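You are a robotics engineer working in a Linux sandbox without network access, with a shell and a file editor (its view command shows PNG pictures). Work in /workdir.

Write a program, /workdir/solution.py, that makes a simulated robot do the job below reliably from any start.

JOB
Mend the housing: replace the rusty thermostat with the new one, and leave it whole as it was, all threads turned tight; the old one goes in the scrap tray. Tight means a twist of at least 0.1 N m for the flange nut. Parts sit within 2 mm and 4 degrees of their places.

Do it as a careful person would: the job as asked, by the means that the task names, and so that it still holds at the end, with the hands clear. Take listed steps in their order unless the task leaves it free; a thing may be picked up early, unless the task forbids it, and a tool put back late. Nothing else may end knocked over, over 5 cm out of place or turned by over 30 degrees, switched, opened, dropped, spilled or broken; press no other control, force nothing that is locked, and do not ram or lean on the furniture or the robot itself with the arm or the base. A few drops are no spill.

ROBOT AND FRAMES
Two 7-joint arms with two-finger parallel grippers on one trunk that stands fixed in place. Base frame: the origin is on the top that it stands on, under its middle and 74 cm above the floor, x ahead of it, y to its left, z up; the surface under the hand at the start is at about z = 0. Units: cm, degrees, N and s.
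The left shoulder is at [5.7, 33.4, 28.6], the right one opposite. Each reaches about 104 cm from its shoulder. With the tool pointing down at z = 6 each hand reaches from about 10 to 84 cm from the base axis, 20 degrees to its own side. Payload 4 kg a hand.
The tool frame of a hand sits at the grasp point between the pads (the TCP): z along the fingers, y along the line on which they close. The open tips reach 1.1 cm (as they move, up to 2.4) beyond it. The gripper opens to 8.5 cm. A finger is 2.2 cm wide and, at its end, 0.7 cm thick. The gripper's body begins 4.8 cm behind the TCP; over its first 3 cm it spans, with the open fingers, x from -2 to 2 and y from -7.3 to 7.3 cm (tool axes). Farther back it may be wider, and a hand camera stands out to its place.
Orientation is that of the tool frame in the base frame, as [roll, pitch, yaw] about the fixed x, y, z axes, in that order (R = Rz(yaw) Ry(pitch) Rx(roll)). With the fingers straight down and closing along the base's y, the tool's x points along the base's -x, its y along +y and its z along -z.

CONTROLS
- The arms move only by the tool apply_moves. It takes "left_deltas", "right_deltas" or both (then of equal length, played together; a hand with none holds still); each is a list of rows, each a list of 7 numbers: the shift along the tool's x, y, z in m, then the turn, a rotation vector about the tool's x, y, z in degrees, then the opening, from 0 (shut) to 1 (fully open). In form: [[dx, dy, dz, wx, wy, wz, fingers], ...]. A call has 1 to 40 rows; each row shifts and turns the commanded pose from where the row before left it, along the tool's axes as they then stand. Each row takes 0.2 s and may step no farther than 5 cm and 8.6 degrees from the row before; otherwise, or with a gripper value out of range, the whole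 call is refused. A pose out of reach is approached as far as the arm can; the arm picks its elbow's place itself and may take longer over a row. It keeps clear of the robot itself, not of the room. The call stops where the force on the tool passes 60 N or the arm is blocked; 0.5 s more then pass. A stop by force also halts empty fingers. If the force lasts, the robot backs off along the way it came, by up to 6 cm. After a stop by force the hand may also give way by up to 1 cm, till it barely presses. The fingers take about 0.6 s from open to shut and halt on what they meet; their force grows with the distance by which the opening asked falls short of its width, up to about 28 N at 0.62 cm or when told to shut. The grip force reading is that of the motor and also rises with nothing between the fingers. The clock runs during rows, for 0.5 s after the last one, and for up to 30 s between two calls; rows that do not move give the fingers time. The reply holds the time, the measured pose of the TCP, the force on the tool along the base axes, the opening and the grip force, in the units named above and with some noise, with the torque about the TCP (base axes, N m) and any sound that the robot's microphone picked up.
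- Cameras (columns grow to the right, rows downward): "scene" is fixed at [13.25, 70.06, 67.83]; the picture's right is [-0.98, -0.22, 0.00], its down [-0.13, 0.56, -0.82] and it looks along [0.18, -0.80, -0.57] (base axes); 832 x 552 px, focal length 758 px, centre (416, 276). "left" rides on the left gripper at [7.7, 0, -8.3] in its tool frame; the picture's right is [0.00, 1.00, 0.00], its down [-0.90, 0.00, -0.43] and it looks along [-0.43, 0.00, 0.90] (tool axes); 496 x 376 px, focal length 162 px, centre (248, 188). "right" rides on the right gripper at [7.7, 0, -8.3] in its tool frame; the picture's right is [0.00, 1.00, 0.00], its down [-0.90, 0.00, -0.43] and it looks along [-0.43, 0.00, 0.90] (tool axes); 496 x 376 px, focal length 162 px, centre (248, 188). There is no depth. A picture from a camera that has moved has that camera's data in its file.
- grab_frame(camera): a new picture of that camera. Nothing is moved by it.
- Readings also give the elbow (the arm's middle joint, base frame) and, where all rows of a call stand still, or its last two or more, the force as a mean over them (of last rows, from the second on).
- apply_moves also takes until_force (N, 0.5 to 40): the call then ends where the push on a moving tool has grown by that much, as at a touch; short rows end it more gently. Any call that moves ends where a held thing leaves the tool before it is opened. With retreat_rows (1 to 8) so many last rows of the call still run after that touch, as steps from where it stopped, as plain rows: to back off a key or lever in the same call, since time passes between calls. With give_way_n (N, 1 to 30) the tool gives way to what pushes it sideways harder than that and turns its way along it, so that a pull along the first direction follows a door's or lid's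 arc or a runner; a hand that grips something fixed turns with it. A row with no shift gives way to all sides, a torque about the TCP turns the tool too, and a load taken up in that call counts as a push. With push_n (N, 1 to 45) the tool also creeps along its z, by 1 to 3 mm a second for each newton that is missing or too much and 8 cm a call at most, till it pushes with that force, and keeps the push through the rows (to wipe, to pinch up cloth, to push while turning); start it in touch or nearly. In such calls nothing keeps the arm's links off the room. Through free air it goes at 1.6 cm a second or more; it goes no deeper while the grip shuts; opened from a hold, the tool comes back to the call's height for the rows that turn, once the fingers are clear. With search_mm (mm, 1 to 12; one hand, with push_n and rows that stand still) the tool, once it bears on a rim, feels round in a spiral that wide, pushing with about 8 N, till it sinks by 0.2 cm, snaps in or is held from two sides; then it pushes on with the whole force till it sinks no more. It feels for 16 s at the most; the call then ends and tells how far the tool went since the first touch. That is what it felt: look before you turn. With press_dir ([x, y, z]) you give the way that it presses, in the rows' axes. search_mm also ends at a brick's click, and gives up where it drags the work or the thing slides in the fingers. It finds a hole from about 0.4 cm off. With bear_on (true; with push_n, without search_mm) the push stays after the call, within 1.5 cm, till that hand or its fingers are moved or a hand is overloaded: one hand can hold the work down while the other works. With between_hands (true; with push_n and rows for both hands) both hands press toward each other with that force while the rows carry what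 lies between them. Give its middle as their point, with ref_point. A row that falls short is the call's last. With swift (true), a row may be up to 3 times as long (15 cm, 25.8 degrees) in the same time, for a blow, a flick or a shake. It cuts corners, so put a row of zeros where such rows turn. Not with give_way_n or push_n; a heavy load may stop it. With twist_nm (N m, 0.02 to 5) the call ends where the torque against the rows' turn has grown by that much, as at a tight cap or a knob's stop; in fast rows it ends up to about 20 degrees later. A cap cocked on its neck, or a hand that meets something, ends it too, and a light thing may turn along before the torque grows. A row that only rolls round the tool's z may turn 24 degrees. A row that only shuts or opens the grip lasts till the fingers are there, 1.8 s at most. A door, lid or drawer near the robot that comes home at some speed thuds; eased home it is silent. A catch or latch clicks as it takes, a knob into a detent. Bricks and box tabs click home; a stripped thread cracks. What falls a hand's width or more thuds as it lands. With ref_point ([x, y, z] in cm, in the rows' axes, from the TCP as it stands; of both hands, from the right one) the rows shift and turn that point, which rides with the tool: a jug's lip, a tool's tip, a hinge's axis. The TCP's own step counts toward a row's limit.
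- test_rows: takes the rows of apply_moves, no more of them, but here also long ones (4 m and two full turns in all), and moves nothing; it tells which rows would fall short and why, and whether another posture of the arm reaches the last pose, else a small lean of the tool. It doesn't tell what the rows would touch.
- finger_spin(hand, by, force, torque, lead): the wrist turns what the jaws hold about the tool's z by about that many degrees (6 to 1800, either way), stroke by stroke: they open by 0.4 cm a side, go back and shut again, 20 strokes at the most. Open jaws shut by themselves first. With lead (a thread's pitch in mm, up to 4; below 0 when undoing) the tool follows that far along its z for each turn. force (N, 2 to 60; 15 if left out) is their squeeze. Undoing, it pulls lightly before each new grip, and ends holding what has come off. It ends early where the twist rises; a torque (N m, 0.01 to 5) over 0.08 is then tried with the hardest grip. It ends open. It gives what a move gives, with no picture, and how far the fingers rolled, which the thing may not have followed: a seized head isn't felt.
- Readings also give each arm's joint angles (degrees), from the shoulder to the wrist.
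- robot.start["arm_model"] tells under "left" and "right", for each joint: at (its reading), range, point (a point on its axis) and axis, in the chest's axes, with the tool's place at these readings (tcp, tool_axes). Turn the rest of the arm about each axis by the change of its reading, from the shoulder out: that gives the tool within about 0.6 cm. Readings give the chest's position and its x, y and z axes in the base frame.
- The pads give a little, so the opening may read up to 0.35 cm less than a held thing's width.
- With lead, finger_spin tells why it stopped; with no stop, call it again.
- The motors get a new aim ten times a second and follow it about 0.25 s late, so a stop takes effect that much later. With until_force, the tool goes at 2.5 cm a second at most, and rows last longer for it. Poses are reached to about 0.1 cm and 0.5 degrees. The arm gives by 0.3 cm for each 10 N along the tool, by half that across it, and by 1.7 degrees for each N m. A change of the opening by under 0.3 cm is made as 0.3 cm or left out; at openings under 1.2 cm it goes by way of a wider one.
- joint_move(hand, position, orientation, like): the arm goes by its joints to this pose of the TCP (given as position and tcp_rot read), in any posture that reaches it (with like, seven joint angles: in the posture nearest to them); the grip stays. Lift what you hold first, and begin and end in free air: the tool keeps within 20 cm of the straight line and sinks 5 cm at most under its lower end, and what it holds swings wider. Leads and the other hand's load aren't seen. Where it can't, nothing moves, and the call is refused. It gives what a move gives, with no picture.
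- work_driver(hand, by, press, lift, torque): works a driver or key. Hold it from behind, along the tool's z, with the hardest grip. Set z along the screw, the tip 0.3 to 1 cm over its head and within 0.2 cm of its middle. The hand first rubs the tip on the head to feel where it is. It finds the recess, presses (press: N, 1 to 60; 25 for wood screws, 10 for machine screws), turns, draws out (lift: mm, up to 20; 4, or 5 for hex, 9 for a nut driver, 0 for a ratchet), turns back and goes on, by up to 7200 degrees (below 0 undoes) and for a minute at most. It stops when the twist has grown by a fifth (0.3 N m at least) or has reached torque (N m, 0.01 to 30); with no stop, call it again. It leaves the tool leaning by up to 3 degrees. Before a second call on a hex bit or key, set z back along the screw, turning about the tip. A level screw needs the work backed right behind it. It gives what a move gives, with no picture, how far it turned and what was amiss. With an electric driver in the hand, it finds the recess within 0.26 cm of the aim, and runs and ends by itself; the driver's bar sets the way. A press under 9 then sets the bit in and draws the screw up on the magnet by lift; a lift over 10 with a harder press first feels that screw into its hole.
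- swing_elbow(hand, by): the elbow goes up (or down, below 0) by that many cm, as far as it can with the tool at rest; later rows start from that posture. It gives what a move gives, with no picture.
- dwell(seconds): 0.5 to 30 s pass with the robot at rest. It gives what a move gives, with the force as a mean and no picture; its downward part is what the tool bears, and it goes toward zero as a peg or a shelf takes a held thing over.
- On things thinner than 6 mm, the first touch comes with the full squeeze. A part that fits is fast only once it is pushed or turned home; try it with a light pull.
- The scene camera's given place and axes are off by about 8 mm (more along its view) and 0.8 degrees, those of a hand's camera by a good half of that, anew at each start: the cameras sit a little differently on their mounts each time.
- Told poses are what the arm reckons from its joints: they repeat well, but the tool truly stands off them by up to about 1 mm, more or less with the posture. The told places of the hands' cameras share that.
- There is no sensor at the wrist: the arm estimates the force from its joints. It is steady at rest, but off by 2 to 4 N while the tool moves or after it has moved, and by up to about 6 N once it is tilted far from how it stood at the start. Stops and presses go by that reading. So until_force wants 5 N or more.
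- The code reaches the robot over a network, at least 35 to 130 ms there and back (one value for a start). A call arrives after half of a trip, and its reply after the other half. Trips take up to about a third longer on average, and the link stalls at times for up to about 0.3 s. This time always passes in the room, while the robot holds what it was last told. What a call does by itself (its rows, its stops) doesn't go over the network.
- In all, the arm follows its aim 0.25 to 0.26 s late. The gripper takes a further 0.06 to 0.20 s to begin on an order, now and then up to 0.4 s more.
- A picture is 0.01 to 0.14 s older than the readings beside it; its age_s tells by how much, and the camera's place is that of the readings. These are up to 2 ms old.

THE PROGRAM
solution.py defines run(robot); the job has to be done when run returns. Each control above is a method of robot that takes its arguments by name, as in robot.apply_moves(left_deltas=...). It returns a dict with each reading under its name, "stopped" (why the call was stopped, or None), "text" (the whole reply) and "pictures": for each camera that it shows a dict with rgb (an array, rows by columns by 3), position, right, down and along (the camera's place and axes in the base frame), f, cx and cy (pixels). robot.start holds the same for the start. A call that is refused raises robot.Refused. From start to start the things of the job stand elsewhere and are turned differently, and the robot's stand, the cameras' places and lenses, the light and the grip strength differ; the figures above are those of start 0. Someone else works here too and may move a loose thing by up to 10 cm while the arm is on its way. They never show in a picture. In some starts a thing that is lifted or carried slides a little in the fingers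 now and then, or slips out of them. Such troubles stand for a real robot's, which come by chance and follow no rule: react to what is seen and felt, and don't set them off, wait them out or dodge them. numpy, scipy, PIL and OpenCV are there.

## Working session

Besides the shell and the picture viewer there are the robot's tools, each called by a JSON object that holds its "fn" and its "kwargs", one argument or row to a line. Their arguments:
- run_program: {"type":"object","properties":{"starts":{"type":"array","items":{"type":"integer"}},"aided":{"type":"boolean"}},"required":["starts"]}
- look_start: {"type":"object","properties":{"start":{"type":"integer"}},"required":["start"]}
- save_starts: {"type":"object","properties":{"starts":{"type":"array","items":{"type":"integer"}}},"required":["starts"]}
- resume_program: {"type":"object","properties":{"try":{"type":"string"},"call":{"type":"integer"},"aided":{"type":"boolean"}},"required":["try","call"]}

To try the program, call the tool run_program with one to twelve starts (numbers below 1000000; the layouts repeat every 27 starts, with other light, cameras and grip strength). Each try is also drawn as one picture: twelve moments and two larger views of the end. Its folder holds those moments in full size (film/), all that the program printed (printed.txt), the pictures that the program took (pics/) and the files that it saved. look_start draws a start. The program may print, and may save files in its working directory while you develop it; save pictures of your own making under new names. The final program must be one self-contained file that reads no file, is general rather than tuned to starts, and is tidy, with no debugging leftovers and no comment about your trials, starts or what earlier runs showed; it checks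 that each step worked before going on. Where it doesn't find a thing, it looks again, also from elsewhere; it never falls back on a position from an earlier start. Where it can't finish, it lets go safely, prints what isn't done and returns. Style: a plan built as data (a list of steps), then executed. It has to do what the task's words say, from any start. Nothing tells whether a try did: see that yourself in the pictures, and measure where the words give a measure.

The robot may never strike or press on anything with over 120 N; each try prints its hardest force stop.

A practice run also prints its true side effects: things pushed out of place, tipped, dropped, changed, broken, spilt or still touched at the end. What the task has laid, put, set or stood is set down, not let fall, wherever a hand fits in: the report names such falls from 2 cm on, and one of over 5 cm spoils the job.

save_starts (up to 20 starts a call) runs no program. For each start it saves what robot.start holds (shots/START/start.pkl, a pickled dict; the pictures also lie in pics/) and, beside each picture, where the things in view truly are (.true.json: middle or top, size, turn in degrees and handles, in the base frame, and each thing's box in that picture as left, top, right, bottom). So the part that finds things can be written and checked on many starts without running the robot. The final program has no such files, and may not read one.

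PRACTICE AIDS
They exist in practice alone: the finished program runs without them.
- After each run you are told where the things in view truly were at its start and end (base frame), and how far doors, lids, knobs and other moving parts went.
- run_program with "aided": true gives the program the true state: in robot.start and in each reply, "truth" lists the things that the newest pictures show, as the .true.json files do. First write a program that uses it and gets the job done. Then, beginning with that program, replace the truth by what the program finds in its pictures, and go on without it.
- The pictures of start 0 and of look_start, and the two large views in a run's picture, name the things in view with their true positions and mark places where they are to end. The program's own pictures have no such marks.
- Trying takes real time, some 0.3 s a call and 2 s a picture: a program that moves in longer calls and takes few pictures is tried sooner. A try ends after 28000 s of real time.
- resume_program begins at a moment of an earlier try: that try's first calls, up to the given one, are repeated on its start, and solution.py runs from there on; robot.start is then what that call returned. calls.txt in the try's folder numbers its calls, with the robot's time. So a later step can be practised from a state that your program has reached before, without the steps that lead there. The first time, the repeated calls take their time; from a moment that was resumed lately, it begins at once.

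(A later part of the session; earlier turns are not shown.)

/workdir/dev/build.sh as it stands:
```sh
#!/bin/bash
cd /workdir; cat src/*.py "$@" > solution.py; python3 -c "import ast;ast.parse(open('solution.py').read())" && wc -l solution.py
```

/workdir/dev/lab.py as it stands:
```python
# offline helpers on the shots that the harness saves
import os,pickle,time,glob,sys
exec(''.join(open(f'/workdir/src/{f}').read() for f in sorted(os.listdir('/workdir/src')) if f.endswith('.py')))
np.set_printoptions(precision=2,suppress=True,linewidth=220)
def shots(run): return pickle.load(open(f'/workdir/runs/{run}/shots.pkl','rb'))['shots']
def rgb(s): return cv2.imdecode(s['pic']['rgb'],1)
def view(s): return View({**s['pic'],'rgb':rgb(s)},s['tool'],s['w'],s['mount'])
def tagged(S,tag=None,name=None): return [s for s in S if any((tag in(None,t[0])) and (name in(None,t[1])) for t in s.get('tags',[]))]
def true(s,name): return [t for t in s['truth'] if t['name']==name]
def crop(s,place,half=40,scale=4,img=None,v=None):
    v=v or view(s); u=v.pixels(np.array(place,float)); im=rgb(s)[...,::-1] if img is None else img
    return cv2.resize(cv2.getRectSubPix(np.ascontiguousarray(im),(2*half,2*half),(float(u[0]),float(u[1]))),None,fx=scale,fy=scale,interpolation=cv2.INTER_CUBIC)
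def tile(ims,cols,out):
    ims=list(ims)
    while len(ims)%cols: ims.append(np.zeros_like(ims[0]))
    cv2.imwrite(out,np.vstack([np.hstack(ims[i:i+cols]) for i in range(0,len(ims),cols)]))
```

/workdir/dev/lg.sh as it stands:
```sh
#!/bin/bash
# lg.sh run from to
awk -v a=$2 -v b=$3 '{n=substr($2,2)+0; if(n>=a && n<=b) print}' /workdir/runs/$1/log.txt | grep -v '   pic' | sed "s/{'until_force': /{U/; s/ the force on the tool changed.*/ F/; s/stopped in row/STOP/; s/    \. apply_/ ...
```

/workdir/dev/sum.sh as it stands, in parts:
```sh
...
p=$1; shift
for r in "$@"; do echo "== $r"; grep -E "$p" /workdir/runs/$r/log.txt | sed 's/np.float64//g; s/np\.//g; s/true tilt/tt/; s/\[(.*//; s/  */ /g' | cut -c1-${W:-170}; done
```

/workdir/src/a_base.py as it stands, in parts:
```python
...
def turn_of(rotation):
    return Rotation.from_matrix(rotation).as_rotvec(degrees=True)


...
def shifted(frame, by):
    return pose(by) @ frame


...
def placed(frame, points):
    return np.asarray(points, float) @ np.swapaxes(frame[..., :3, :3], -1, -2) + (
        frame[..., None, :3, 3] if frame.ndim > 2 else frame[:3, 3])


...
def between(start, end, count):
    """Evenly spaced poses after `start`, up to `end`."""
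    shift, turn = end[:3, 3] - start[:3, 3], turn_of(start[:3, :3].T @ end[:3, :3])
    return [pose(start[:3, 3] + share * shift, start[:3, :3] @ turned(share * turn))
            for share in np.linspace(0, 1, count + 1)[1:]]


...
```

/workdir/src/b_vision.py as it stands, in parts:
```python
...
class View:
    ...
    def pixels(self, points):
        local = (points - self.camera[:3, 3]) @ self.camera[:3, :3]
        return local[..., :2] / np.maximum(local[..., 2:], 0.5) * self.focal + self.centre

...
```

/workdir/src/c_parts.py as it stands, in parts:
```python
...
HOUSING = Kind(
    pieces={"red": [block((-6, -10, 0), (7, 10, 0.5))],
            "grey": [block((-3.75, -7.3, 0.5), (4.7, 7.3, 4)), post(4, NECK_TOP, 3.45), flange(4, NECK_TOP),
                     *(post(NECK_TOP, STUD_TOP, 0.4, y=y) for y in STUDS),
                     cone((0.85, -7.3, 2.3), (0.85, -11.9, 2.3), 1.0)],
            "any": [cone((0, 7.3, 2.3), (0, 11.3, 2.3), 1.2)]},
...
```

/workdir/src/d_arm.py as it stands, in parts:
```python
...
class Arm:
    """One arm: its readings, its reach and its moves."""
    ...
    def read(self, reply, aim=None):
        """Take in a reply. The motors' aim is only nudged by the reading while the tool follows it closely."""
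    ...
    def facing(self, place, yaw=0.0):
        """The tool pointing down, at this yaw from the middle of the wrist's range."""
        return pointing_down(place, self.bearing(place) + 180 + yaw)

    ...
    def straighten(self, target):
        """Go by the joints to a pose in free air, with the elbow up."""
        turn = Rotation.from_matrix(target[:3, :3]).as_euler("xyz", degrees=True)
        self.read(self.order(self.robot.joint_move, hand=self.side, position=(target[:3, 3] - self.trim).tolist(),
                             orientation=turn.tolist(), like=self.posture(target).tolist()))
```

{"fn": "run_program", "kwargs": {
  "starts": [36,37,38,39,40,41],
  "aided": true
}}

```text
start 36: the program ran to its end; ended at 532 s after 189 calls; force stops 0; side effects: none; picture: runs/022_start36/film.png
truly, at the start (base frame, cm): new thermostat middle [27.9, 15.4, 2.3], turned 175.0 degrees; water outlet middle [34.8, 16.0, 11.5], turned -90.0 degrees; flange nut middle [36.0, 20.8, 10.5], turned -90.0 degrees; flange nut middle [36.0, 11.2, 10.5], turned -90.0 degrees; scrap tray top [17.2, -1.7, 0.4], turned -70.0 degrees; leaflet middle [65.6, 22.5, 13.3], turned -90.0 degrees
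truly, at the end (base frame, cm): new thermostat middle [27.9, 15.4, 2.3], turned 175.0 degrees; water outlet middle [34.8, 16.0, 11.5], turned -90.0 degrees; flange nut middle [32.3, 21.6, 5.0], turned 29.0 degrees; flange nut middle [36.0, 11.2, 10.5], turned -90.0 degrees; scrap tray top [17.2, -1.7, 0.4], turned -70.0 degrees
To recover: the first nut isn't in sight.
To recover: the first nut isn't in sight.
To recover: the first nut isn't in sight.
To recover: the first nut isn't in sight.
To take the second nut off: the right hand has no free way.
To take the second nut off: the right hand has no free way.
To take the second nut off: the right hand has no free way.
To take the second nut off: the right hand has no free way.
Not done: take the second nut off; lift the outlet off; x; put the rusty thermostat in the tray; x
end 531.6 s, 189 calls, 47 pictures, cpu 38

start 37: the program ran to its end; ended at 1172 s after 508 calls; force stops 0; side effects: none; picture: runs/022_start37/film.png
truly, at the start (base frame, cm): new thermostat middle [17.2, 29.0, 2.3], turned 18.0 degrees; water outlet middle [24.8, 11.0, 11.5], turned -90.0 degrees; flange nut middle [26.0, 15.8, 10.5], turned -90.0 degrees; flange nut middle [26.0, 6.2, 10.5], turned -90.0 degrees; scrap tray top [29.5, -16.9, 0.4], turned -115.0 degrees; leaflet middle [54.2, -1.3, 13.3], turned -93.0 degrees; scrap tray middle [29.5, -16.9, 1.5], turned -115.0 degrees
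truly, at the end (base frame, cm): new thermostat middle [35.1, 27.4, 2.3], turned 158.0 degrees; water outlet middle [14.6, -3.3, 4.0], turned 101.0 degrees; flange nut middle [39.0, 17.0, 0.6], turned -29.0 degrees; flange nut middle [39.1, 6.0, 0.6], turned -30.0 degrees; rusty thermostat middle [29.5, -16.3, 2.7], turned -114.0 degrees; scrap tray top [29.5, -16.9, 0.4], turned -115.0 degrees; rust loosener can middle [65.2, -31.0, 11.0], turned -95.0 degrees; thread seal bottle middle [64.0, -43.5, 8.7], turned -81.0 degrees; scrap tray middle [29.5, -16.9, 1.5], turned -115.0 degrees
end 1172.1 s, 508 calls, 144 pictures, cpu 57

start 38: the program ran to its end; ended at 1374 s after 639 calls; force stops 0; side effects: none; picture: runs/022_start38/film.png
truly, at the start (base frame, cm): new thermostat middle [20.4, 22.7, 2.3], turned -152.0 degrees; water outlet middle [34.8, 6.0, 11.5], turned -90.0 degrees; flange nut middle [36.0, 10.8, 10.5], turned -90.0 degrees; flange nut middle [36.0, 1.2, 10.5], turned -90.0 degrees; scrap tray top [19.6, -15.5, 0.4], turned -58.0 degrees; leaflet middle [58.6, 0.9, 13.3], turned -89.0 degrees; scrap tray middle [19.6, -15.5, 1.5], turned -58.0 degrees
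truly, at the end (base frame, cm): new thermostat middle [21.1, 17.0, 2.3], turned -66.0 degrees; water outlet middle [38.7, 27.7, 3.0], turned 57.0 degrees; flange nut middle [22.1, 7.7, 0.6], turned -23.0 degrees; flange nut middle [42.0, -10.9, 0.6], turned -30.0 degrees; rusty thermostat middle [20.3, -15.0, 2.7], turned -118.0 degrees; scrap tray top [19.6, -15.5, 0.4], turned -58.0 degrees; rust loosener can middle [75.2, -36.0, 11.0], turned -95.0 degrees; thread seal bottle middle [74.0, -48.5, 8.7], turned -81.0 degrees
To recover: the right hand didn't arrive: out of reach.
To recover: the right hand didn't arrive: out of reach.
To recover: the right hand didn't arrive: out of reach.
To recover: the right hand didn't arrive: out of reach.
To recover: the fingers didn't close on the new thermostat.
To recover: the fingers met something at the new thermostat.
end 1373.5 s, 639 calls, 175 pictures, cpu 69

start 39: the program ran to its end; ended at 818 s after 293 calls; force stops 0; side effects: none; picture: runs/022_start39/film.png
truly, at the start (base frame, cm): new thermostat middle [24.2, 10.9, 2.3], turned -38.0 degrees; water outlet middle [34.8, 11.0, 11.5], turned -90.0 degrees; flange nut middle [36.0, 15.8, 10.5], turned -90.0 degrees; flange nut middle [36.0, 6.2, 10.5], turned -90.0 degrees; scrap tray top [39.7, -16.0, 0.4], turned -58.0 degrees; scrap tray middle [39.7, -16.0, 1.5], turned -58.0 degrees
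truly, at the end (base frame, cm): new thermostat middle [24.2, 10.9, 2.3], turned -38.0 degrees; water outlet middle [23.2, 21.6, 3.6], turned -98.0 degrees; flange nut middle [33.2, 20.5, 1.2], turned -100.0 degrees; flange nut middle [32.0, -5.0, 0.6], turned -30.0 degrees; rusty thermostat middle [36.0, 11.0, 7.0], turned -90.0 degrees; scrap tray top [39.7, -16.0, 0.4], turned -58.0 degrees
To recover: neither hand gets at the first nut.
To recover: neither hand gets at the first nut.
To recover: neither hand gets at the first nut.
To recover: neither hand gets at the first nut.
To recover: the right hand didn't arrive: out of reach.
To recover: the right hand didn't arrive: out of reach.
To recover: the right hand didn't arrive: out of reach.
To recover: the right hand didn't arrive: out of reach.
To put the rusty thermostat in the tray: the right hand didn't arrive: out of reach.
To put the rusty thermostat in the tray: the right hand didn't arrive: out of reach.
To put the rusty thermostat in the tray: the right hand didn't arrive: out of reach.
To put the rusty thermostat in the tray: the right hand didn't arrive: out of reach.
Not done: put the rusty thermostat in the tray; x
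end 818.1 s, 293 calls, 82 pictures, cpu 36

start 40: the program ran to its end; ended at 779 s after 463 calls; force stops 0; side effects: none; picture: runs/022_start40/film.png
truly, at the start (base frame, cm): new thermostat middle [11.6, 13.3, 2.3], turned -141.0 degrees; water outlet middle [34.8, 6.0, 11.5], turned -90.0 degrees; flange nut middle [36.0, 10.8, 10.5], turned -90.0 degrees; flange nut middle [36.0, 1.2, 10.5], turned -90.0 degrees; scrap tray top [21.3, -10.7, 0.4], turned -103.0 degrees; scrap tray middle [21.3, -10.7, 1.5], turned -103.0 degrees; leaflet middle [66.1, 15.8, 13.3], turned -98.0 degrees
truly, at the end (base frame, cm): water outlet middle [34.8, 6.0, 11.5], turned -90.0 degrees; flange nut middle [43.1, 22.9, 0.6], turned -175.0 degrees; flange nut middle [36.0, 1.2, 10.5], turned -90.0 degrees; scrap tray top [21.3, -10.7, 0.4], turned -103.0 degrees; leaflet middle [66.1, 15.8, 13.3], turned -98.0 degrees; scrap tray middle [21.3, -10.7, 1.5], turned -103.0 degrees
To recover: the first nut isn't where it was.
To recover: the first nut isn't in sight.
To recover: the first nut isn't in sight.
To recover: the first nut isn't in sight.
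To take the second nut off: the right hand didn't arrive: out of reach.
To take the second nut off: the right hand didn't arrive: out of reach.
To take the second nut off: the right hand didn't arrive: out of reach.
To take the second nut off: the right hand didn't arrive: out of reach.
Not done: take the second nut off; lift the outlet off; x; put the rusty thermostat in the tray; x
end 779.1 s, 463 calls, 73 pictures, cpu 28

start 41: the program ran to its end; ended at 1258 s after 540 calls; force stops 0; side effects: none; picture: runs/022_start41/film.png
truly, at the start (base frame, cm): new thermostat middle [26.1, 28.1, 2.3], turned 94.0 degrees; water outlet middle [34.8, 16.0, 11.5], turned -90.0 degrees; flange nut middle [36.0, 20.8, 10.5], turned -90.0 degrees; flange nut middle [36.0, 11.2, 10.5], turned -90.0 degrees; scrap tray top [30.7, -6.1, 0.4], turned -69.0 degrees; leaflet middle [54.3, 6.9, 13.3], turned -99.0 degrees; scrap tray middle [30.7, -6.1, 1.5], turned -69.0 degrees
truly, at the end (base frame, cm): new thermostat middle [16.8, 27.1, 2.4], turned -90.0 degrees; water outlet middle [22.8, 19.0, 4.0], turned 2.0 degrees; flange nut middle [32.5, 18.9, 5.0], turned -59.0 degrees; flange nut middle [23.0, 11.0, 0.6], turned 0.0 degrees; rusty thermostat middle [30.9, -5.2, 2.7], turned -99.0 degrees; scrap tray top [30.7, -6.1, 0.4], turned -69.0 degrees; scrap tray middle [30.7, -6.1, 1.5], turned -69.0 degrees; leaflet middle [54.3, 6.9, 13.3], turned -99.0 degrees
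To recover: neither hand gets at the first nut.
To recover: neither hand gets at the first nut.
To recover: neither hand gets at the first nut.
To recover: the right hand didn't arrive: out of reach.
To recover: the right hand didn't arrive: out of reach.
To recover: the right hand didn't arrive: out of reach.
To recover: the right hand didn't arrive: out of reach.
To recover: the right hand didn't arrive: out of reach.
end 1258.2 s, 540 calls, 135 pictures, cpu 80
```

```bash
cd /workdir && grep -h RESULT runs/022_start*/log.txt | awk '{print $4,$5,$6,$7}' | sed 's/ [0-9]* *$//' | sort | uniq -c; for r in 38 39 40 41; do echo == $r; grep -v '   pic' runs/022_start$r/log.txt | grep -B3 "TROUBLE.*out of reach" | grep -v 'TROUBLE\|^--' | sed "s/{'until_force': /{U/; s/    \. apply_/ /; s/np.float64//g; s/  */ /g" | cut -c1-130 | tail -7; done
```

```text
      4 first nut False
     12 first nut True
      1 new thermostat False
      8 new thermostat True
      2 outlet False
      4 outlet True
== 38
 1012.4 #414 r 6 {} [31. 28.83 25.09] [-158. -25. -42.] w 5.2 F [-2.4 0.5 -1.1] Tz 0.11 j [ -51 -140] 
 1018.0 #416 r 5 {} [33.37 28.82 25.14] [-158. -25. -42.] w 5.2 F [-1.8 0.4 -1.3] Tz -0.08 j [ -51 -137] 
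 1019.1 #418 r 7 {} [30.92 28.71 25.01] [-158. -25. -42.] w 5.2 F [-3.3 2.2 -1.5] Tz -0.12 j [ -51 -140] 
 1019.9 #419 r 6 {} [30.93 28.72 25. ] [-158. -25. -42.] w 5.2 F [-3.3 2. -1.7] Tz -0.11 j [ -51 -140] 
 1025.1 #421 r 5 {} [33.42 28.87 25.22] [-159. -25. -42.] w 5.2 F [-2.1 1.1 -0.7] Tz 0.06 j [ -51 -136] 
 1026.2 #423 r 8 {} [31.02 28.78 25.27] [-159. -25. -42.] w 5.2 F [-2.9 2. -2.1] Tz -0.19 j [ -51 -139] 
 1027.0 #424 r 6 {} [31.06 28.78 25.26] [-159. -25. -42.] w 5.2 F [-3.4 1.6 -1.9] Tz -0.18 j [ -51 -139] 
== 39
 814.2 #288 r 4 {} [ 9.11 15.37 33.14] [145. 35. 151.] w 3.03 F [ 0.3 -0.3 1.3] Tz -0.11 j [-51 18] 
 815.0 #289 r 3 {} [ 9.11 15.37 33.14] [145. 35. 151.] w 3.03 F [ 0.6 -0.5 1.2] Tz -0.08 j [-51 18] 
 815.0 #289 CHOSE rusty thermostat est [35.99 10.99 4.7 ] 90 tilt 0 ERR [-0.01 -0.01 0. ] 0.1 true tilt 0 {'starts': 4, 'cost': (7
 815.9 #290 r 4 {} [ 9.11 15.37 33.14] [145. 35. 151.] w 3.03 F [ 0.4 -0.5 1.1] Tz -0.09 j [-51 18] 
 816.6 #291 r 3 {} [ 9.11 15.37 33.14] [145. 35. 151.] w 3.03 F [ 0.1 -0.3 1.1] Tz -0.12 j [-51 18] 
 817.4 #292 r 4 {} [ 9.11 15.37 33.14] [145. 35. 151.] w 3.03 F [ 0.3 -0.6 1.2] Tz -0.08 j [-51 18] 
 818.1 #293 r 3 {} [ 9.12 15.37 33.14] [145. 35. 151.] w 3.03 F [ 0.3 -0.5 1.3] Tz -0.1 j [-51 18] 
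== 40
 773.5 #458 r 12 {} [38.27 22.96 11.19] [180. -65. 0.] w 2.59 F [-0.3 0.3 0.6] Tz -0.05 j [ 29 -130] 
 774.2 #459 r 11 {} [38.27 22.96 11.19] [180. -65. 0.] w 2.59 F [-0.4 0.3 0.6] Tz -0.06 j [ 29 -130] 
 774.2 #459 CHOSE second nut est [36.01 1.18 9.9 ] -0 tilt 0 ERR [ 0.01 -0.02 0. ] -0.1 true tilt 0 {'starts': 12, 'cost': (4.6293
 776.8 #460 r 12 {} [38.27 22.96 11.19] [180. -65. 0.] w 2.59 F [-0.4 0.3 0.5] Tz -0.05 j [ 29 -130] 
 777.5 #461 r 11 {} [38.27 22.96 11.19] [180. -65. 0.] w 2.59 F [-0.3 0.3 0.6] Tz -0.06 j [ 29 -130] 
 778.3 #462 r 12 {} [38.27 22.96 11.19] [180. -65. 0.] w 2.59 F [-0.3 0.3 0.5] Tz -0.06 j [ 29 -130] 
 779.1 #463 r 11 {} [38.27 22.96 11.19] [180. -65. 0.] w 2.59 F [-0.3 0.4 0.6] Tz -0.08 j [ 29 -130] 
== 41
 1248.6 #536 r 1 {} [16.06 24.61 12.46] [180. -0. 84.] w 7.25 F [-0.6 -0.6 -2.7] Tz 0.13 j [-50 -22] 
 1248.6 #536 CHOSE new thermostat est [19.1 26.89 1.79] -111 tilt 65 ERR [ 0.21 -0.32 0.35] -21.5 true tilt 66 {'starts': 542, 'co
 1255.7 #537 r 2 {} [16.06 24.61 12.46] [180. -0. 84.] w 7.25 F [-0.5 -0.6 -2.7] Tz 0.11 j [-50 -22] 
 1256.5 #538 r 1 {} [16.05 24.61 12.46] [180. -0. 84.] w 7.25 F [-0.5 -0.6 -2.6] Tz 0.12 j [-50 -22] 
 1256.5 #538 RESULT new thermostat False 114
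 1257.4 #539 r 2 {} [16.06 24.61 12.46] [180. -0. 84.] w 7.25 F [-0.5 -0.6 -2.6] Tz 0.09 j [-50 -22] 
 1258.2 #540 r 2 {} [16.05 24.61 12.46] [180. -0. 84.] w 7.25 F [-0.5 -0.7 -2.6] Tz 0.11 j [-50 -22] 
```

```bash
cd /workdir && f(){ dev/lg.sh $1 $2 $3 | sed 's/np.float64//g; s/true tilt/tt/; s/ F \[[^]]*\] Tz [^ ]*//' | cut -c1-${4:-140}; }; n=$(grep -m1 -n "TROUBLE the first nut isn't where" runs/022_start40/log.txt | awk '{print $3}' | tr -d '#'); echo $n; f 022_start40 $((n-16)) $((n+6)); echo; grep -E 'DROPPED|EXAMINED|CHOSE outlet|TROUBLE' runs/022_start39/log.txt | sed 's/np.float64//g; s/\[(.*//; s/  */ /g' | cut -c1-200 | sed -n '8,14p;26,36p'
```

```text
222
 531.6 #206 l 13 {} [34.55 27.89 23.92] [180. -0. 40.] w 8.52 j [-13 -51] 
 531.6 #207 BLOB first nut est [35.48 28.35 0.47] -0 tilt 0 ERR [ 0.08 -0.15 0.22] 25.0 tt 97 score 0.27 
 535.0 #208 l 13 {} [41.27 36.47 11.97] [180. -0. -54.] w 8.52 j [-24 45] 
 536.5 #209 l 5 {U12.0} [41.3 36.5 9.92] [-180. 0. -54.] w 8.52 j [-22 43] 
 537.6 #211 l 2 {} [41.27 36.45 11.97] [-180. 0. -54.] w 8.52 j [-23 44] 
 540.6 #212 l 12 {} [38.53 19.02 12.01] [180. -0. 36.] w 8.52 j [ 0 -60] 
 542.1 #213 l 5 {U12.0} [38.56 19.03 9.92] [180. 0. 36.] w 8.52 j [ 0 -58] 
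 543.2 #215 l 2 {} [38.59 19.01 12.02] [180. 0. 36.] w 8.52 j [ 0 -58] 
 545.0 #216 l 6 {} [32.4 28.93 12.01] [180. -0. -9.] w 8.52 j [-10 -4] 
 546.6 #217 l 5 {U12.0} [32.35 28.9 9.93] [180. 0. -9.] w 8.52 j [-9 -6] 
 549.6 #219 l 12 {} [35.36 28.46 9.96] [-180. 0. 81.] w 8.52 j [ 16 -78] 
 549.6 #220 EXAMINED first nut est [35.01 28.08 0.99] -147 tilt 107 ERR [ 0.03 -0.11 0.03] -2.2 tt 97 score 0.67 {'views': 4}
 549.6 #220 CHOSE first nut est [35.01 28.08 0.99] -147 tilt 107 ERR [ 0.03 -0.11 0.03] -2.2 tt 97 {'starts': 0, 'cost': inf, 'grip': None}
 549.6 #220 CHOSE first nut est [35.01 28.08 0.99] -147 tilt 107 ERR [ 0.03 -0.11 0.03] -2.2 tt 97 {'starts': 80, 'cost': (30.37557057622146
 553.4 #221 l 10 {} [37.68 30.78 7.38] [176. 32. 35.] w 3.0 j [ -6 -16] 
 553.4 #221 MOVED flange nut 
 553.4 #222 MOVED flange nut 
 553.4 #222 GONE first nut est [35.01 28.08 0.99] -147 tilt 107 ERR [-4.27 6.29 0.03] -11.2 tt 97 
 553.4 #222 TROUBLE the first nut isn't where it was 
 554.5 #223 l 2 {} [37.65 30.76 12.01] [176. 31. 35.] w 8.52 j [ -6 -17] 
 554.5 #223 MOVED flange nut 
 558.4 #224 l 17 {} [34.82 28.16 24.04] [180. 0. -60.] w 8.52 j [-27 48] 
 561.7 #226 l 13 {} [34.9 28.18 23.96] [-180. 0. 40.] w 8.52 j [-20 -51] 
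 561.7 #227 BLOB first nut est [39.86 21.64 0.47] -0 tilt 0 ERR [-0.04 0.04 0.22] -30.0 tt 103 score 0.38 
 565.3 #228 l 14 {} [29.83 20.27 12.04] [-180. 0. -64.] w 8.52 j [-39 13] 

 102.2 #68 TROUBLE the left hand has no free way 
 102.2 #68 TROUBLE the left hand has no free way 
 102.2 #68 TROUBLE the left hand has no free way 
 102.2 #68 TROUBLE the left hand has no free way 
 102.2 #68 TROUBLE the left hand has no free way 
 102.2 #68 TROUBLE the left hand has no free way 
 102.2 #68 TROUBLE the left hand has no free way 
 431.0 #155 EXAMINED first nut est [33.15 20.46 0.5 ] 138 tilt 0 ERR [-0.05 -0.04 -0.1 ] 27.9 true tilt 0 score 0.96 {'views': 4}
 431.0 #155 TROUBLE neither hand gets at the first nut 
 458.6 #175 EXAMINED first nut est [33.19 20.45 0.5 ] -81 tilt 0 ERR [-0.01 -0.05 -0.1 ] -10.8 true tilt 0 score 0.96 {'views': 4}
 458.6 #175 TROUBLE neither hand gets at the first nut 
 486.9 #195 EXAMINED first nut est [33.17 20.44 0.5 ] 134 tilt 0 ERR [-0.03 -0.06 -0.1 ] 23.7 true tilt 0 score 0.96 {'views': 4}
 486.9 #195 TROUBLE neither hand gets at the first nut 
 516.3 #215 EXAMINED first nut est [33.2 20.44 0.5 ] 143 tilt 0 ERR [-0. -0.06 -0.1 ] -27.0 true tilt 0 score 0.90 {'views': 4}
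 516.3 #215 TROUBLE neither hand gets at the first nut 
 764.3 #256 DROPPED outlet [33.17 14.43 12.08]
 764.3 #256 TROUBLE the outlet slipped out 
 773.4 #264 TROUBLE the right hand has no free way 
```

```bash
cd /workdir && f(){ dev/lg.sh $1 $2 $3 | sed 's/np.float64//g; s/true tilt/tt/; s/ F \[[^]]*\] Tz [^ ]*//' | cut -c1-${4:-140}; }; f 022_start40 238 258 150 | grep -v 'CHOSE.*None'; echo; f 022_start39 274 284 200; echo; f 022_start39 56 70 100 | uniq
```

```text
 577.8 #239 l 2 {} [32.81 28.88 12.03] [-180. -0. 26.] w 8.52 j [-13 -42] 
 579.5 #240 l 5 {} [41.27 11.87 11.97] [-180. 0. 26.] w 8.52 j [-14 -66] 
 581.1 #241 l 5 {U12.0} [41.26 11.99 9.92] [180. 0. 26.] w 8.52 j [-13 -66] 
 581.1 #242 EXAMINED first nut est [39.37 21.5 0.85] -11 tilt 103 ERR [ 0.01 -0.03 -0.07] 18.6 tt 103 score 0.64 {'views': 4}
 581.1 #242 CHOSE first nut est [39.37 21.5 0.85] -11 tilt 103 ERR [ 0.01 -0.03 -0.07] 18.6 tt 103 {'starts': 48, 'cost': (27.714115594467447), 'grip'
 583.2 #243 l 2 {} [41.28 11.93 14.02] [180. 0. 26.] w 8.52 j [-14 -65] 
 585.0 #244 l 6 {} [41.23 12. 33.98] [180. 0. 26.] w 8.52 j [-15 -60] 
 588.5 #245 l 11 {} [37.78 56.05 33.97] [-180. -0. 36.] w 8.52 j [8 2] 
 593.7 #246 r 23 {} [40.85 22.02 11.93] [177. -2. 7.] w 2.71 j [ -9 -57] 
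 594.5 #247 r 1 {} [40.8 21.91 12.09] [177. -2. 7.] w 2.71 j [ -9 -57] 
 596.9 #248 r 9 {U12.0} [40.71 21.98 7.72] [177. -2. 7.] w 2.71 j [ -9 -57] 
 597.7 #250 r 1 {} [40.6 22.05 7.69] [177. -3. 8.] w 2.71 j [ -9 -57] 
 600.5 #251 r 11 {U6.0} [40.95 21.79 2.58] [177. -3. 8.] w 2.71 j [-10 -58] 
 601.7 #252 r 2 {} [40.84 21.87 2.6 ] [177. -3. 8.] w 1.48 j [-10 -58] 
 601.7 #252 CLOSED r first nut est [39.37 21.5 0.85] -11 tilt 103 ERR [ 0.11 -0.03 -0.07] -24.4 tt 102 inhand [-1.15 0.04 1.75] w 1.48 
 602.7 #253 r 2 {} [40.86 21.83 4.17] [177. -3. 8.] w 1.48 j [-10 -58] 
 605.3 #254 r 10 {} [42.88 22.93 4.24] [-180. -65. -1.] w 1.48 j [ 41 -126] 
 605.3 #254 SLIDE first nut [-1.17 -0.01 1.82] 102 -> [-1.1 0.03 1.75] 40 at [44. 22.9 2.5] w 1.48
 606.2 #256 r 1 {} [42.75 22.98 4.18] [-180. -65. -0.] w 1.48 j [ 41 -126] 
 607.3 #257 r 3 {U6.0} [42.8 22.98 3.04] [-180. -65. -0.] w 1.48 j [ 41 -127] 
 609.6 #258 r 8 {U6.0} [42.81 22.98 2.7 ] [180. -65. 0.] w 1.48 j [ 41 -127] STOP 8 (right hand): F
 609.6 #258 LOWERED r first nut est [43.72 22.98 0.54] 53 tilt 40 ERR [ 0.17 -0.02 -0.04] 11.0 tt 40 inhand [-1.09 -0.02 1.7 ] w 1.48 

 796.2 #274 r 12 {} [ 8.99 15.44 32.66] [144. 35. 151.] w 5.24 j [-52 16] 
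 796.2 #274 TROUBLE the right hand didn't arrive: out of reach 
 796.2 #274 CHOSE outlet est [27.52 21.13 3.17] -7 tilt 73 ERR [ 0.12 -0.08 -0.25] 1.3 tt 69 {'starts': 0, 'cost': inf, 'grip': None}
 796.2 #274 CHOSE outlet est [27.52 21.13 3.17] -7 tilt 73 ERR [ 0.12 -0.08 -0.25] 1.3 tt 69 {'starts': 624, 'cost': (7.435772627256592), 'grip': (3.1, (131.797055
 799.0 #275 r 4 {} [ 9.01 15.51 40.92] [144. 35. 151.] w 5.24 j [-52 28] 
 801.0 #276 r 7 {} [18.25 19.15 32.83] [145. 35. 151.] w 5.24 j [-50 26] 
 803.1 #278 r 18 {} [ 9.1 15.36 32.8 ] [145. 35. 151.] w 5.24 j [-51 17] 
 803.8 #279 r 12 {} [ 9.13 15.38 32.8 ] [145. 35. 151.] w 5.24 j [-51 17] 
 803.8 #279 TROUBLE the right hand didn't arrive: out of reach 
 803.8 #279 CHOSE outlet est [27.52 21.13 3.17] -7 tilt 73 ERR [ 0.12 -0.08 -0.25] 1.3 tt 69 {'starts': 0, 'cost': inf, 'grip': None}
 803.8 #279 CHOSE outlet est [27.52 21.13 3.17] -7 tilt 73 ERR [ 0.12 -0.08 -0.25] 1.3 tt 69 {'starts': 624, 'cost': (7.435772627256592), 'grip': (3.1, (131.797055
 805.9 #280 r 4 {} [ 9.13 15.38 33.06] [145. 35. 151.] w 5.24 j [-51 18] 
 806.6 #281 r 3 {} [ 9.11 15.37 33.16] [145. 35. 151.] w 5.24 j [-51 18] 
 806.6 #281 TROUBLE the right hand didn't arrive: out of reach 
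 806.6 #281 CHOSE outlet est [27.52 21.13 3.17] -7 tilt 73 ERR [ 0.12 -0.08 -0.25] 1.3 tt 69 {'starts': 0, 'cost': inf, 'grip': None}
 806.6 #281 CHOSE outlet est [27.52 21.13 3.17] -7 tilt 73 ERR [ 0.12 -0.08 -0.25] 1.3 tt 69 {'starts': 624, 'cost': (7.435772627256592), 'grip': (3.1, (131.797055
 808.8 #282 r 4 {} [ 9.12 15.37 33.15] [145. 35. 151.] w 5.24 j [-51 18] 
 809.5 #283 r 3 {} [ 9.11 15.37 33.15] [145. 35. 151.] w 5.24 j [-51 18] 
 809.5 #283 TROUBLE the right hand didn't arrive: out of reach 
 809.5 #283 RESULT outlet False 45
 809.5 #283 CHOSE rusty thermostat est [35.99 10.99 4.7 ] 90 tilt 0 ERR [-0.01 -0.01 0. ] 0.1 tt 0 {'starts': 4, 'cost': (7.041518534790334), 'grip': (1.2, (180.0)
 811.0 #284 r 4 {} [ 9.11 15.37 33.14] [145. 35. 151.] w 3.03 j [-51 18] 

 82.4 #56 l 13 {} [31.94 10.92 23.99] [180. 0. 10.] w 8.53 j [-31 -57] 
 82.4 #57 BLOB new thermostat est [ -7.15 -11.07 1.98] -0 tilt 0 ERR [-31.35 -21.97 1.98] 38.0 tt 0 
 83.3 #58 l 1 {} [31.94 10.91 24. ] [180. 0. 10.] w 8.53 j [-31 -57] 
 88.1 #59 l 21 {} [31.92 10.91 24.02] [-180. -0. -152.] w 8.53 j [-69 87] 
 88.1 #59 TROUBLE the left hand has no free way 
 91.5 #60 l 13 {} [ 0.38 -18.82 13.37] [-180. 0. -151.] w 8.53 j [-47 27] 
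 92.6 #61 l 3 {U12.0} [ 0.43 -18.86 12.35] [-180. -0. -152.] w 8.53 j [-46 27] 
 92.6 #62 TROUBLE the left hand has no free way 
 96.8 #63 l 13 {} [-17.76 -13.47 27.36] [-180. -0. -62.] w 8.53 j [-49 -76] 
 99.0 #65 l 8 {} [-6.35 -8.19 41.31] [-180. -0. -107.] w 8.53 j [-69 -23] 
 99.0 #66 TROUBLE the left hand has no free way 
 102.2 #67 l 12 {} [ -7.24 -11.11 22.07] [180. 0. 163.] w 8.53 j [-83 46] 
 102.2 #68 EXAMINED new thermostat est [-12.3 -16.26 0. ] 155 tilt 0 ERR [-36.5 -27.16 0. ] 13.5 tt 
 102.2 #68 BLOB new thermostat est [-6.31 51.58 1.98] -0 tilt 0 ERR [-30.51 40.68 1.98] 38.0 tt 0 sc
 102.2 #68 TROUBLE the left hand has no free way 
 109.8 #69 l 13 {} [ 41.91 -15.11 24.08] [ 180. 0. -103.] w 8.53 j [-65 25] 
```

```bash
cd /workdir && f(){ dev/lg.sh $1 $2 $3 | sed 's/np.float64//g; s/true tilt/tt/; s/ F \[[^]]*\] Tz [^ ]*//' | cut -c1-${4:-140}; }; f 022_start41 516 532 170 | grep -v 'CHOSE.*None'; python3 - <<'EOF'
exec(open('dev/lab.py').read())
S=shots('022_start41')
s=[s for s in tagged(S,'examined','first nut')][-1]; i=[k for k,x in enumerate(S) if x is s][0]
H=s['things']['housing'][0]; ims=[]
for s in S[i-3:i+1]:
    v=view(s); im=np.ascontiguousarray(cv2.resize(rgb(s)[...,::-1],None,fx=3,fy=3,interpolation=cv2.INTER_CUBIC))
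    for b in HOUSING.bodies[:2]:
        top=b[b[:,2]==b[:,2].max()][[0,1,3,2]]
        cv2.polylines(im,[np.int32((v.pixels(placed(H,top))+.5)*3)],True,(0,255,255),1)
    u=(v.pixels(placed(H,(0,0,5)))+.5)*3
    ims.append(cv2.getRectSubPix(im,(600,500),(float(u[0]),float(u[1]))))
tile(ims,2,'/tmp/a.png')
EOF
```

```text
 1214.0 #516 r 1 {} [16.06 24.61 12.46] [180. -0. 84.] w 8.53 j [-50 -22] 
 1214.0 #516 TROUBLE the right hand didn't arrive: out of reach 
 1214.9 #517 r 2 {} [16.06 24.61 12.46] [180. -0. 84.] w 8.53 j [-50 -22] 
 1215.7 #518 r 1 {} [16.06 24.61 12.46] [180. -0. 84.] w 8.53 j [-50 -22] 
 1215.7 #518 TROUBLE the right hand didn't arrive: out of reach 
 1216.6 #519 r 2 {} [16.06 24.61 12.46] [180. -0. 84.] w 8.53 j [-50 -22] 
 1217.4 #520 r 1 {} [16.06 24.61 12.46] [180. -0. 84.] w 8.53 j [-50 -22] 
 1217.4 #520 TROUBLE the right hand didn't arrive: out of reach 
 1218.3 #521 r 2 {} [16.06 24.61 12.46] [180. -0. 84.] w 8.53 j [-50 -22] 
 1219.1 #522 r 1 {} [16.06 24.61 12.46] [180. -0. 84.] w 8.53 j [-50 -22] 
 1219.1 #522 TROUBLE the right hand didn't arrive: out of reach 
 1220.0 #523 r 2 {} [16.06 24.61 12.46] [180. -0. 84.] w 8.53 j [-50 -22] 
 1220.8 #524 r 1 {} [16.06 24.61 12.46] [180. -0. 84.] w 8.53 j [-50 -22] 
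 1220.8 #524 TROUBLE the right hand didn't arrive: out of reach 
 1221.7 #525 r 2 {} [16.06 24.61 12.46] [180. -0. 84.] w 8.53 j [-50 -22] 
 1222.5 #526 r 1 {} [16.06 24.61 12.46] [180. -0. 84.] w 8.53 j [-50 -22] 
 1222.5 #526 TROUBLE the right hand didn't arrive: out of reach 
 1223.3 #527 r 2 {} [16.06 24.61 12.46] [180. -0. 84.] w 8.53 j [-50 -22] 
 1224.2 #528 r 2 {} [16.06 24.61 12.46] [180. -0. 84.] w 8.53 j [-50 -22] 
 1224.2 #528 TROUBLE the right hand didn't arrive: out of reach 
 1225.0 #529 r 2 {} [16.06 24.61 12.46] [180. -0. 84.] w 8.53 j [-50 -22] 
 1225.8 #530 r 1 {} [16.06 24.61 12.46] [180. -0. 84.] w 8.53 j [-50 -22] 
 1225.8 #530 TROUBLE the right hand didn't arrive: out of reach 
 1225.8 #530 CHOSE new thermostat est [19.1 26.89 1.79] -111 tilt 65 ERR [ 0.21 -0.32 0.35] -21.5 tt 66 {'starts': 542, 'cost': (13.325757825713097), 'grip': (5.4, np.flo
 1232.7 #531 r 2 {} [16.05 24.61 12.46] [180. -0. 84.] w 7.25 j [-50 -22] 
 1233.5 #532 r 1 {} [16.06 24.61 12.46] [180. -0. 84.] w 7.25 j [-50 -22] 
 1233.5 #532 TROUBLE the right hand didn't arrive: out of reach 
 1233.5 #532 CHOSE new thermostat est [19.1 26.89 1.79] -111 tilt 65 ERR [ 0.21 -0.32 0.35] -21.5 tt 66 {'starts': 542, 'cost': (13.325757825713097), 'grip': (5.4, np.flo
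```

View /tmp/a.png

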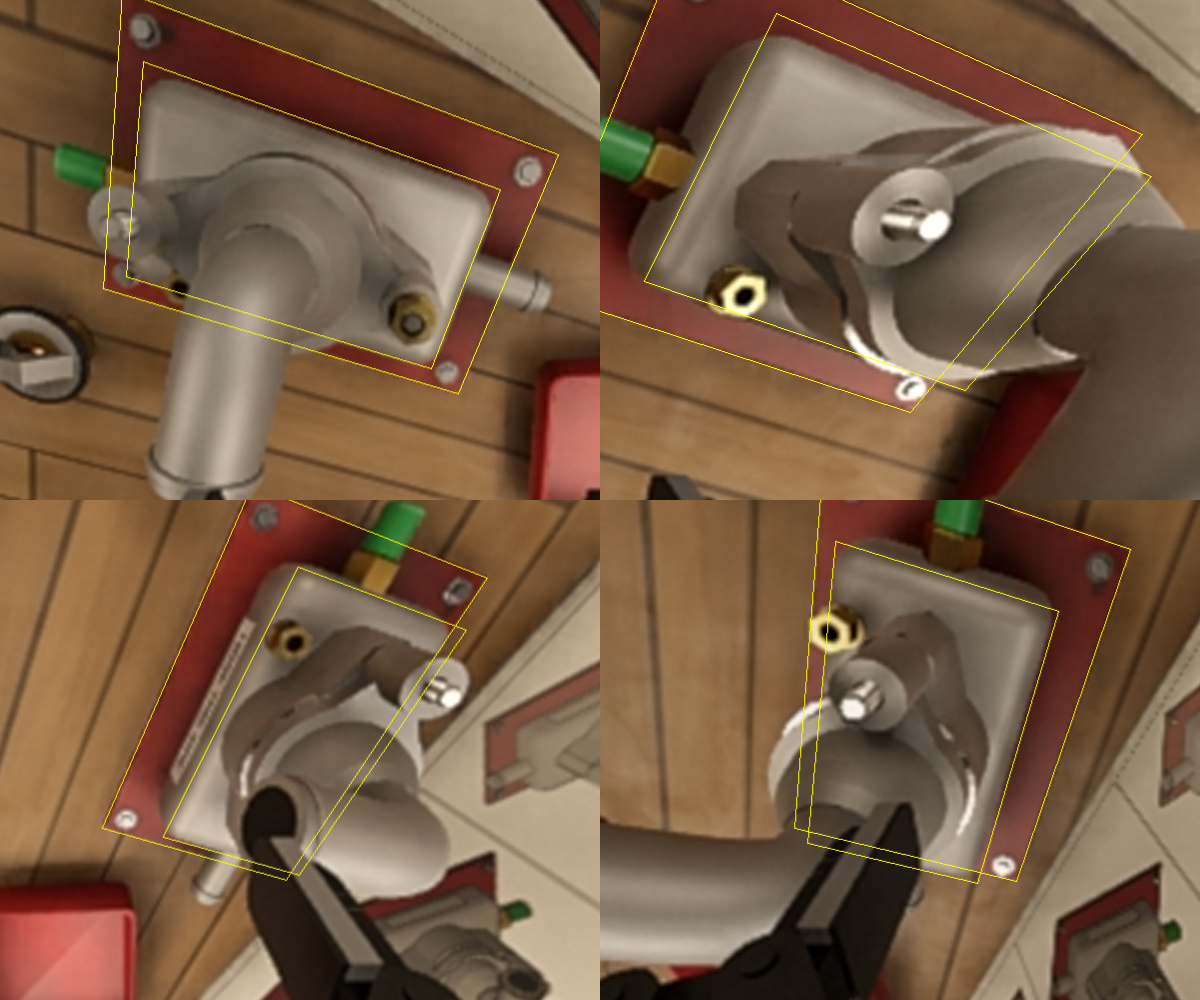

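```bash
cd /workdir && cat > dev/x5.py <<'EOF'

def run(robot):
    np.set_printoptions(precision=1, suppress=True)
    arm = Arm(robot, "right")
    print(arm.tool[:3, 3], arm.joints, robot.start["left_joint angles"], robot.start["left_elbow"], robot.start["right_elbow"], arm.links)
    def rows(target):
        steps = [arm.aim] + between(arm.aim, target, 10)
        ch = np.linalg.inv(steps[:-1]) @ steps[1:]
        return np.c_[ch[:, :3, 3] / 100, turn_of(ch[:, :3, :3]), [1] * 10].tolist()
    for by in ((0, 0, 5), (5, 0, 5), (5, -5, 0), (0, 0, -3)):
        print(by, robot.test_rows(right_deltas=rows(shifted(arm.aim, by)))["text"][:330])
    try:
        arm.straighten(arm.facing(arm.tool[:3, 3] + (8, -4, 12)))
        print("joint", arm.tool[:3, 3], arm.joints, arm.stopped)
    except Trouble as t:
        print(t)
EOF
dev/build.sh dev/x5.py; grep -n "TROUBLE.*out of reach" runs/022_start41/log.txt | head -2 | cut -c1-60; dev/lg.sh 022_start41 500 508 110 | grep -v TROUBLE | head -12
```

```text
1489 solution.py
72:  103.0 #65 TROUBLE the right hand didn't arrive: out of 
288:  589.5 #226 TROUBLE the right hand didn't arrive: out o
 1200.5 #500 r 2 {} [16.06 24.61 12.46] [180. -0. 84.] w 8.53 F [-0.6 -0.6 -2.8] Tz 0.11 j [-50 -22] 
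 1201.3 #501 r 2 {} [16.06 24.61 12.46] [180. -0. 84.] w 8.53 F [-0.6 -0.7 -2.9] Tz 0.09 j [-50 -22] 
 1202.1 #502 r 2 {} [16.06 24.61 12.46] [180. -0. 84.] w 8.53 F [-0.6 -0.6 -2.8] Tz 0.08 j [-50 -22] 
 1203.0 #503 r 2 {} [16.06 24.61 12.46] [180. -0. 84.] w 8.53 F [-0.6 -0.7 -2.8] Tz 0.09 j [-50 -22] 
 1203.8 #504 r 2 {} [16.06 24.61 12.46] [180. -0. 84.] w 8.53 F [-0.6 -0.7 -2.8] Tz 0.12 j [-50 -22] 
 1204.7 #505 r 2 {} [16.06 24.61 12.46] [180. -0. 84.] w 8.53 F [-0.7 -0.7 -2.8] Tz 0.09 j [-50 -22] 
 1205.5 #506 r 2 {} [16.06 24.61 12.46] [180. -0. 84.] w 8.53 F [-0.6 -0.7 -2.8] Tz 0.09 j [-50 -22] 
 1206.4 #507 r 2 {} [16.06 24.61 12.46] [180. -0. 84.] w 8.53 F [-0.6 -0.8 -2.7] Tz 0.1 j [-50 -22] 
 1207.2 #508 r 1 {} [16.06 24.61 12.46] [180. -0. 84.] w 8.53 F [-0.6 -0.6 -2.8] Tz 0.1 j [-50 -22] 
```

{"fn": "resume_program", "kwargs": {
  "try": "022_start41",
  "call": 516
}}

```text
start 41: the program ran to its end; ended at 1218 s after 5 calls; force stops 0; side effects: none; picture: runs/023_start41/film.png
truly, at the start (base frame, cm): new thermostat middle [26.1, 28.1, 2.3], turned 94.0 degrees; water outlet middle [34.8, 16.0, 11.5], turned -90.0 degrees; flange nut middle [36.0, 20.8, 10.5], turned -90.0 degrees; flange nut middle [36.0, 11.2, 10.5], turned -90.0 degrees; scrap tray top [30.7, -6.1, 0.4], turned -69.0 degrees; leaflet middle [54.3, 6.9, 13.3], turned -99.0 degrees; scrap tray middle [30.7, -6.1, 1.5], turned -69.0 degrees
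truly, at the end (base frame, cm): new thermostat middle [16.8, 27.1, 2.4], turned -90.0 degrees; water outlet middle [22.8, 19.0, 4.0], turned 2.0 degrees; flange nut middle [32.5, 18.9, 5.0], turned -59.0 degrees; flange nut middle [23.0, 11.0, 0.6], turned 0.0 degrees; rusty thermostat middle [30.9, -5.2, 2.7], turned -99.0 degrees; scrap tray top [30.7, -6.1, 0.4], turned -69.0 degrees; leaflet middle [54.3, 6.9, 13.3], turned -99.0 degrees; scrap tray middle [30.7, -6.1, 1.5], turned -69.0 degrees
[16.1 24.6 12.5] [57.9, 55.8, -49.6, 69.5, 41.6, 72.1, -22.0] [-38.6, 20.2, 10.5, 75.5, -3.4, 84.7, 3.1] [17.1, 42.58, 68.0] [25.01, -4.21, 52.59] [42.1 31.4 31. ]
(0, 0, 5) right hand would fall short: row 1, 2, 3, 4, 5, 6, 7, 8, 9, 10 (row 1: the arm would meet the other arm; short by 0.5 cm and 0.0 degrees; another posture of the arm reaches the last pose)
(5, 0, 5) every row is in reach
(5, -5, 0) every row is in reach
(0, 0, -3) every row is in reach
joint [24.1 20.7 24.5] [70.4, 38.0, -1.4, 63.6, 0.7, 78.4, -0.2]
```

{"fn": "resume_program", "kwargs": {
  "try": "022_start40",
  "call": 270
}}

```text
start 40: the program ran to its end; ended at 628 s after 5 calls; force stops 0; side effects: none; picture: runs/024_start40/film.png
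truly, at the start (base frame, cm): new thermostat middle [11.6, 13.3, 2.3], turned -141.0 degrees; water outlet middle [34.8, 6.0, 11.5], turned -90.0 degrees; flange nut middle [36.0, 10.8, 10.5], turned -90.0 degrees; flange nut middle [36.0, 1.2, 10.5], turned -90.0 degrees; scrap tray top [21.3, -10.7, 0.4], turned -103.0 degrees; scrap tray middle [21.3, -10.7, 1.5], turned -103.0 degrees; leaflet middle [66.1, 15.8, 13.3], turned -98.0 degrees
truly, at the end (base frame, cm): new thermostat middle [11.6, 13.3, 2.3], turned -141.0 degrees; water outlet middle [34.8, 6.0, 11.5], turned -90.0 degrees; flange nut middle [43.1, 22.9, 0.6], turned -175.0 degrees; flange nut middle [36.0, 1.2, 10.5], turned -90.0 degrees; scrap tray top [21.3, -10.7, 0.4], turned -103.0 degrees; leaflet middle [66.1, 15.8, 13.3], turned -98.0 degrees; scrap tray middle [21.3, -10.7, 1.5], turned -103.0 degrees
[38.3 23.  11.2] [101.1, 63.6, 28.6, 81.8, 55.3, 50.7, -129.5] [-29.4, 11.0, 8.4, 88.2, -1.6, 80.8, 2.3] [12.8, 37.51, 69.9] [-0.69, 4.19, 47.0] [42.1 31.4 31. ]
(0, 0, 5) right hand would fall short: row 1, 2, 3, 4, 5, 6, 7, 8, 9, 10 (row 1: the arm would meet the other arm; short by 0.4 cm and 0.0 degrees; no clear posture reaches the last pose from here; it does with the tool turned by [6.0, 0.0, 14.0] degrees about the base axes)
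(5, 0, 5) every row is in reach
(5, -5, 0) every row is in reach
(0, 0, -3) every row is in reach
joint [46.3 18.9 23.2] [51.3, 54.8, -2.8, 32.9, 2.2, 92.4, -0.8]
```

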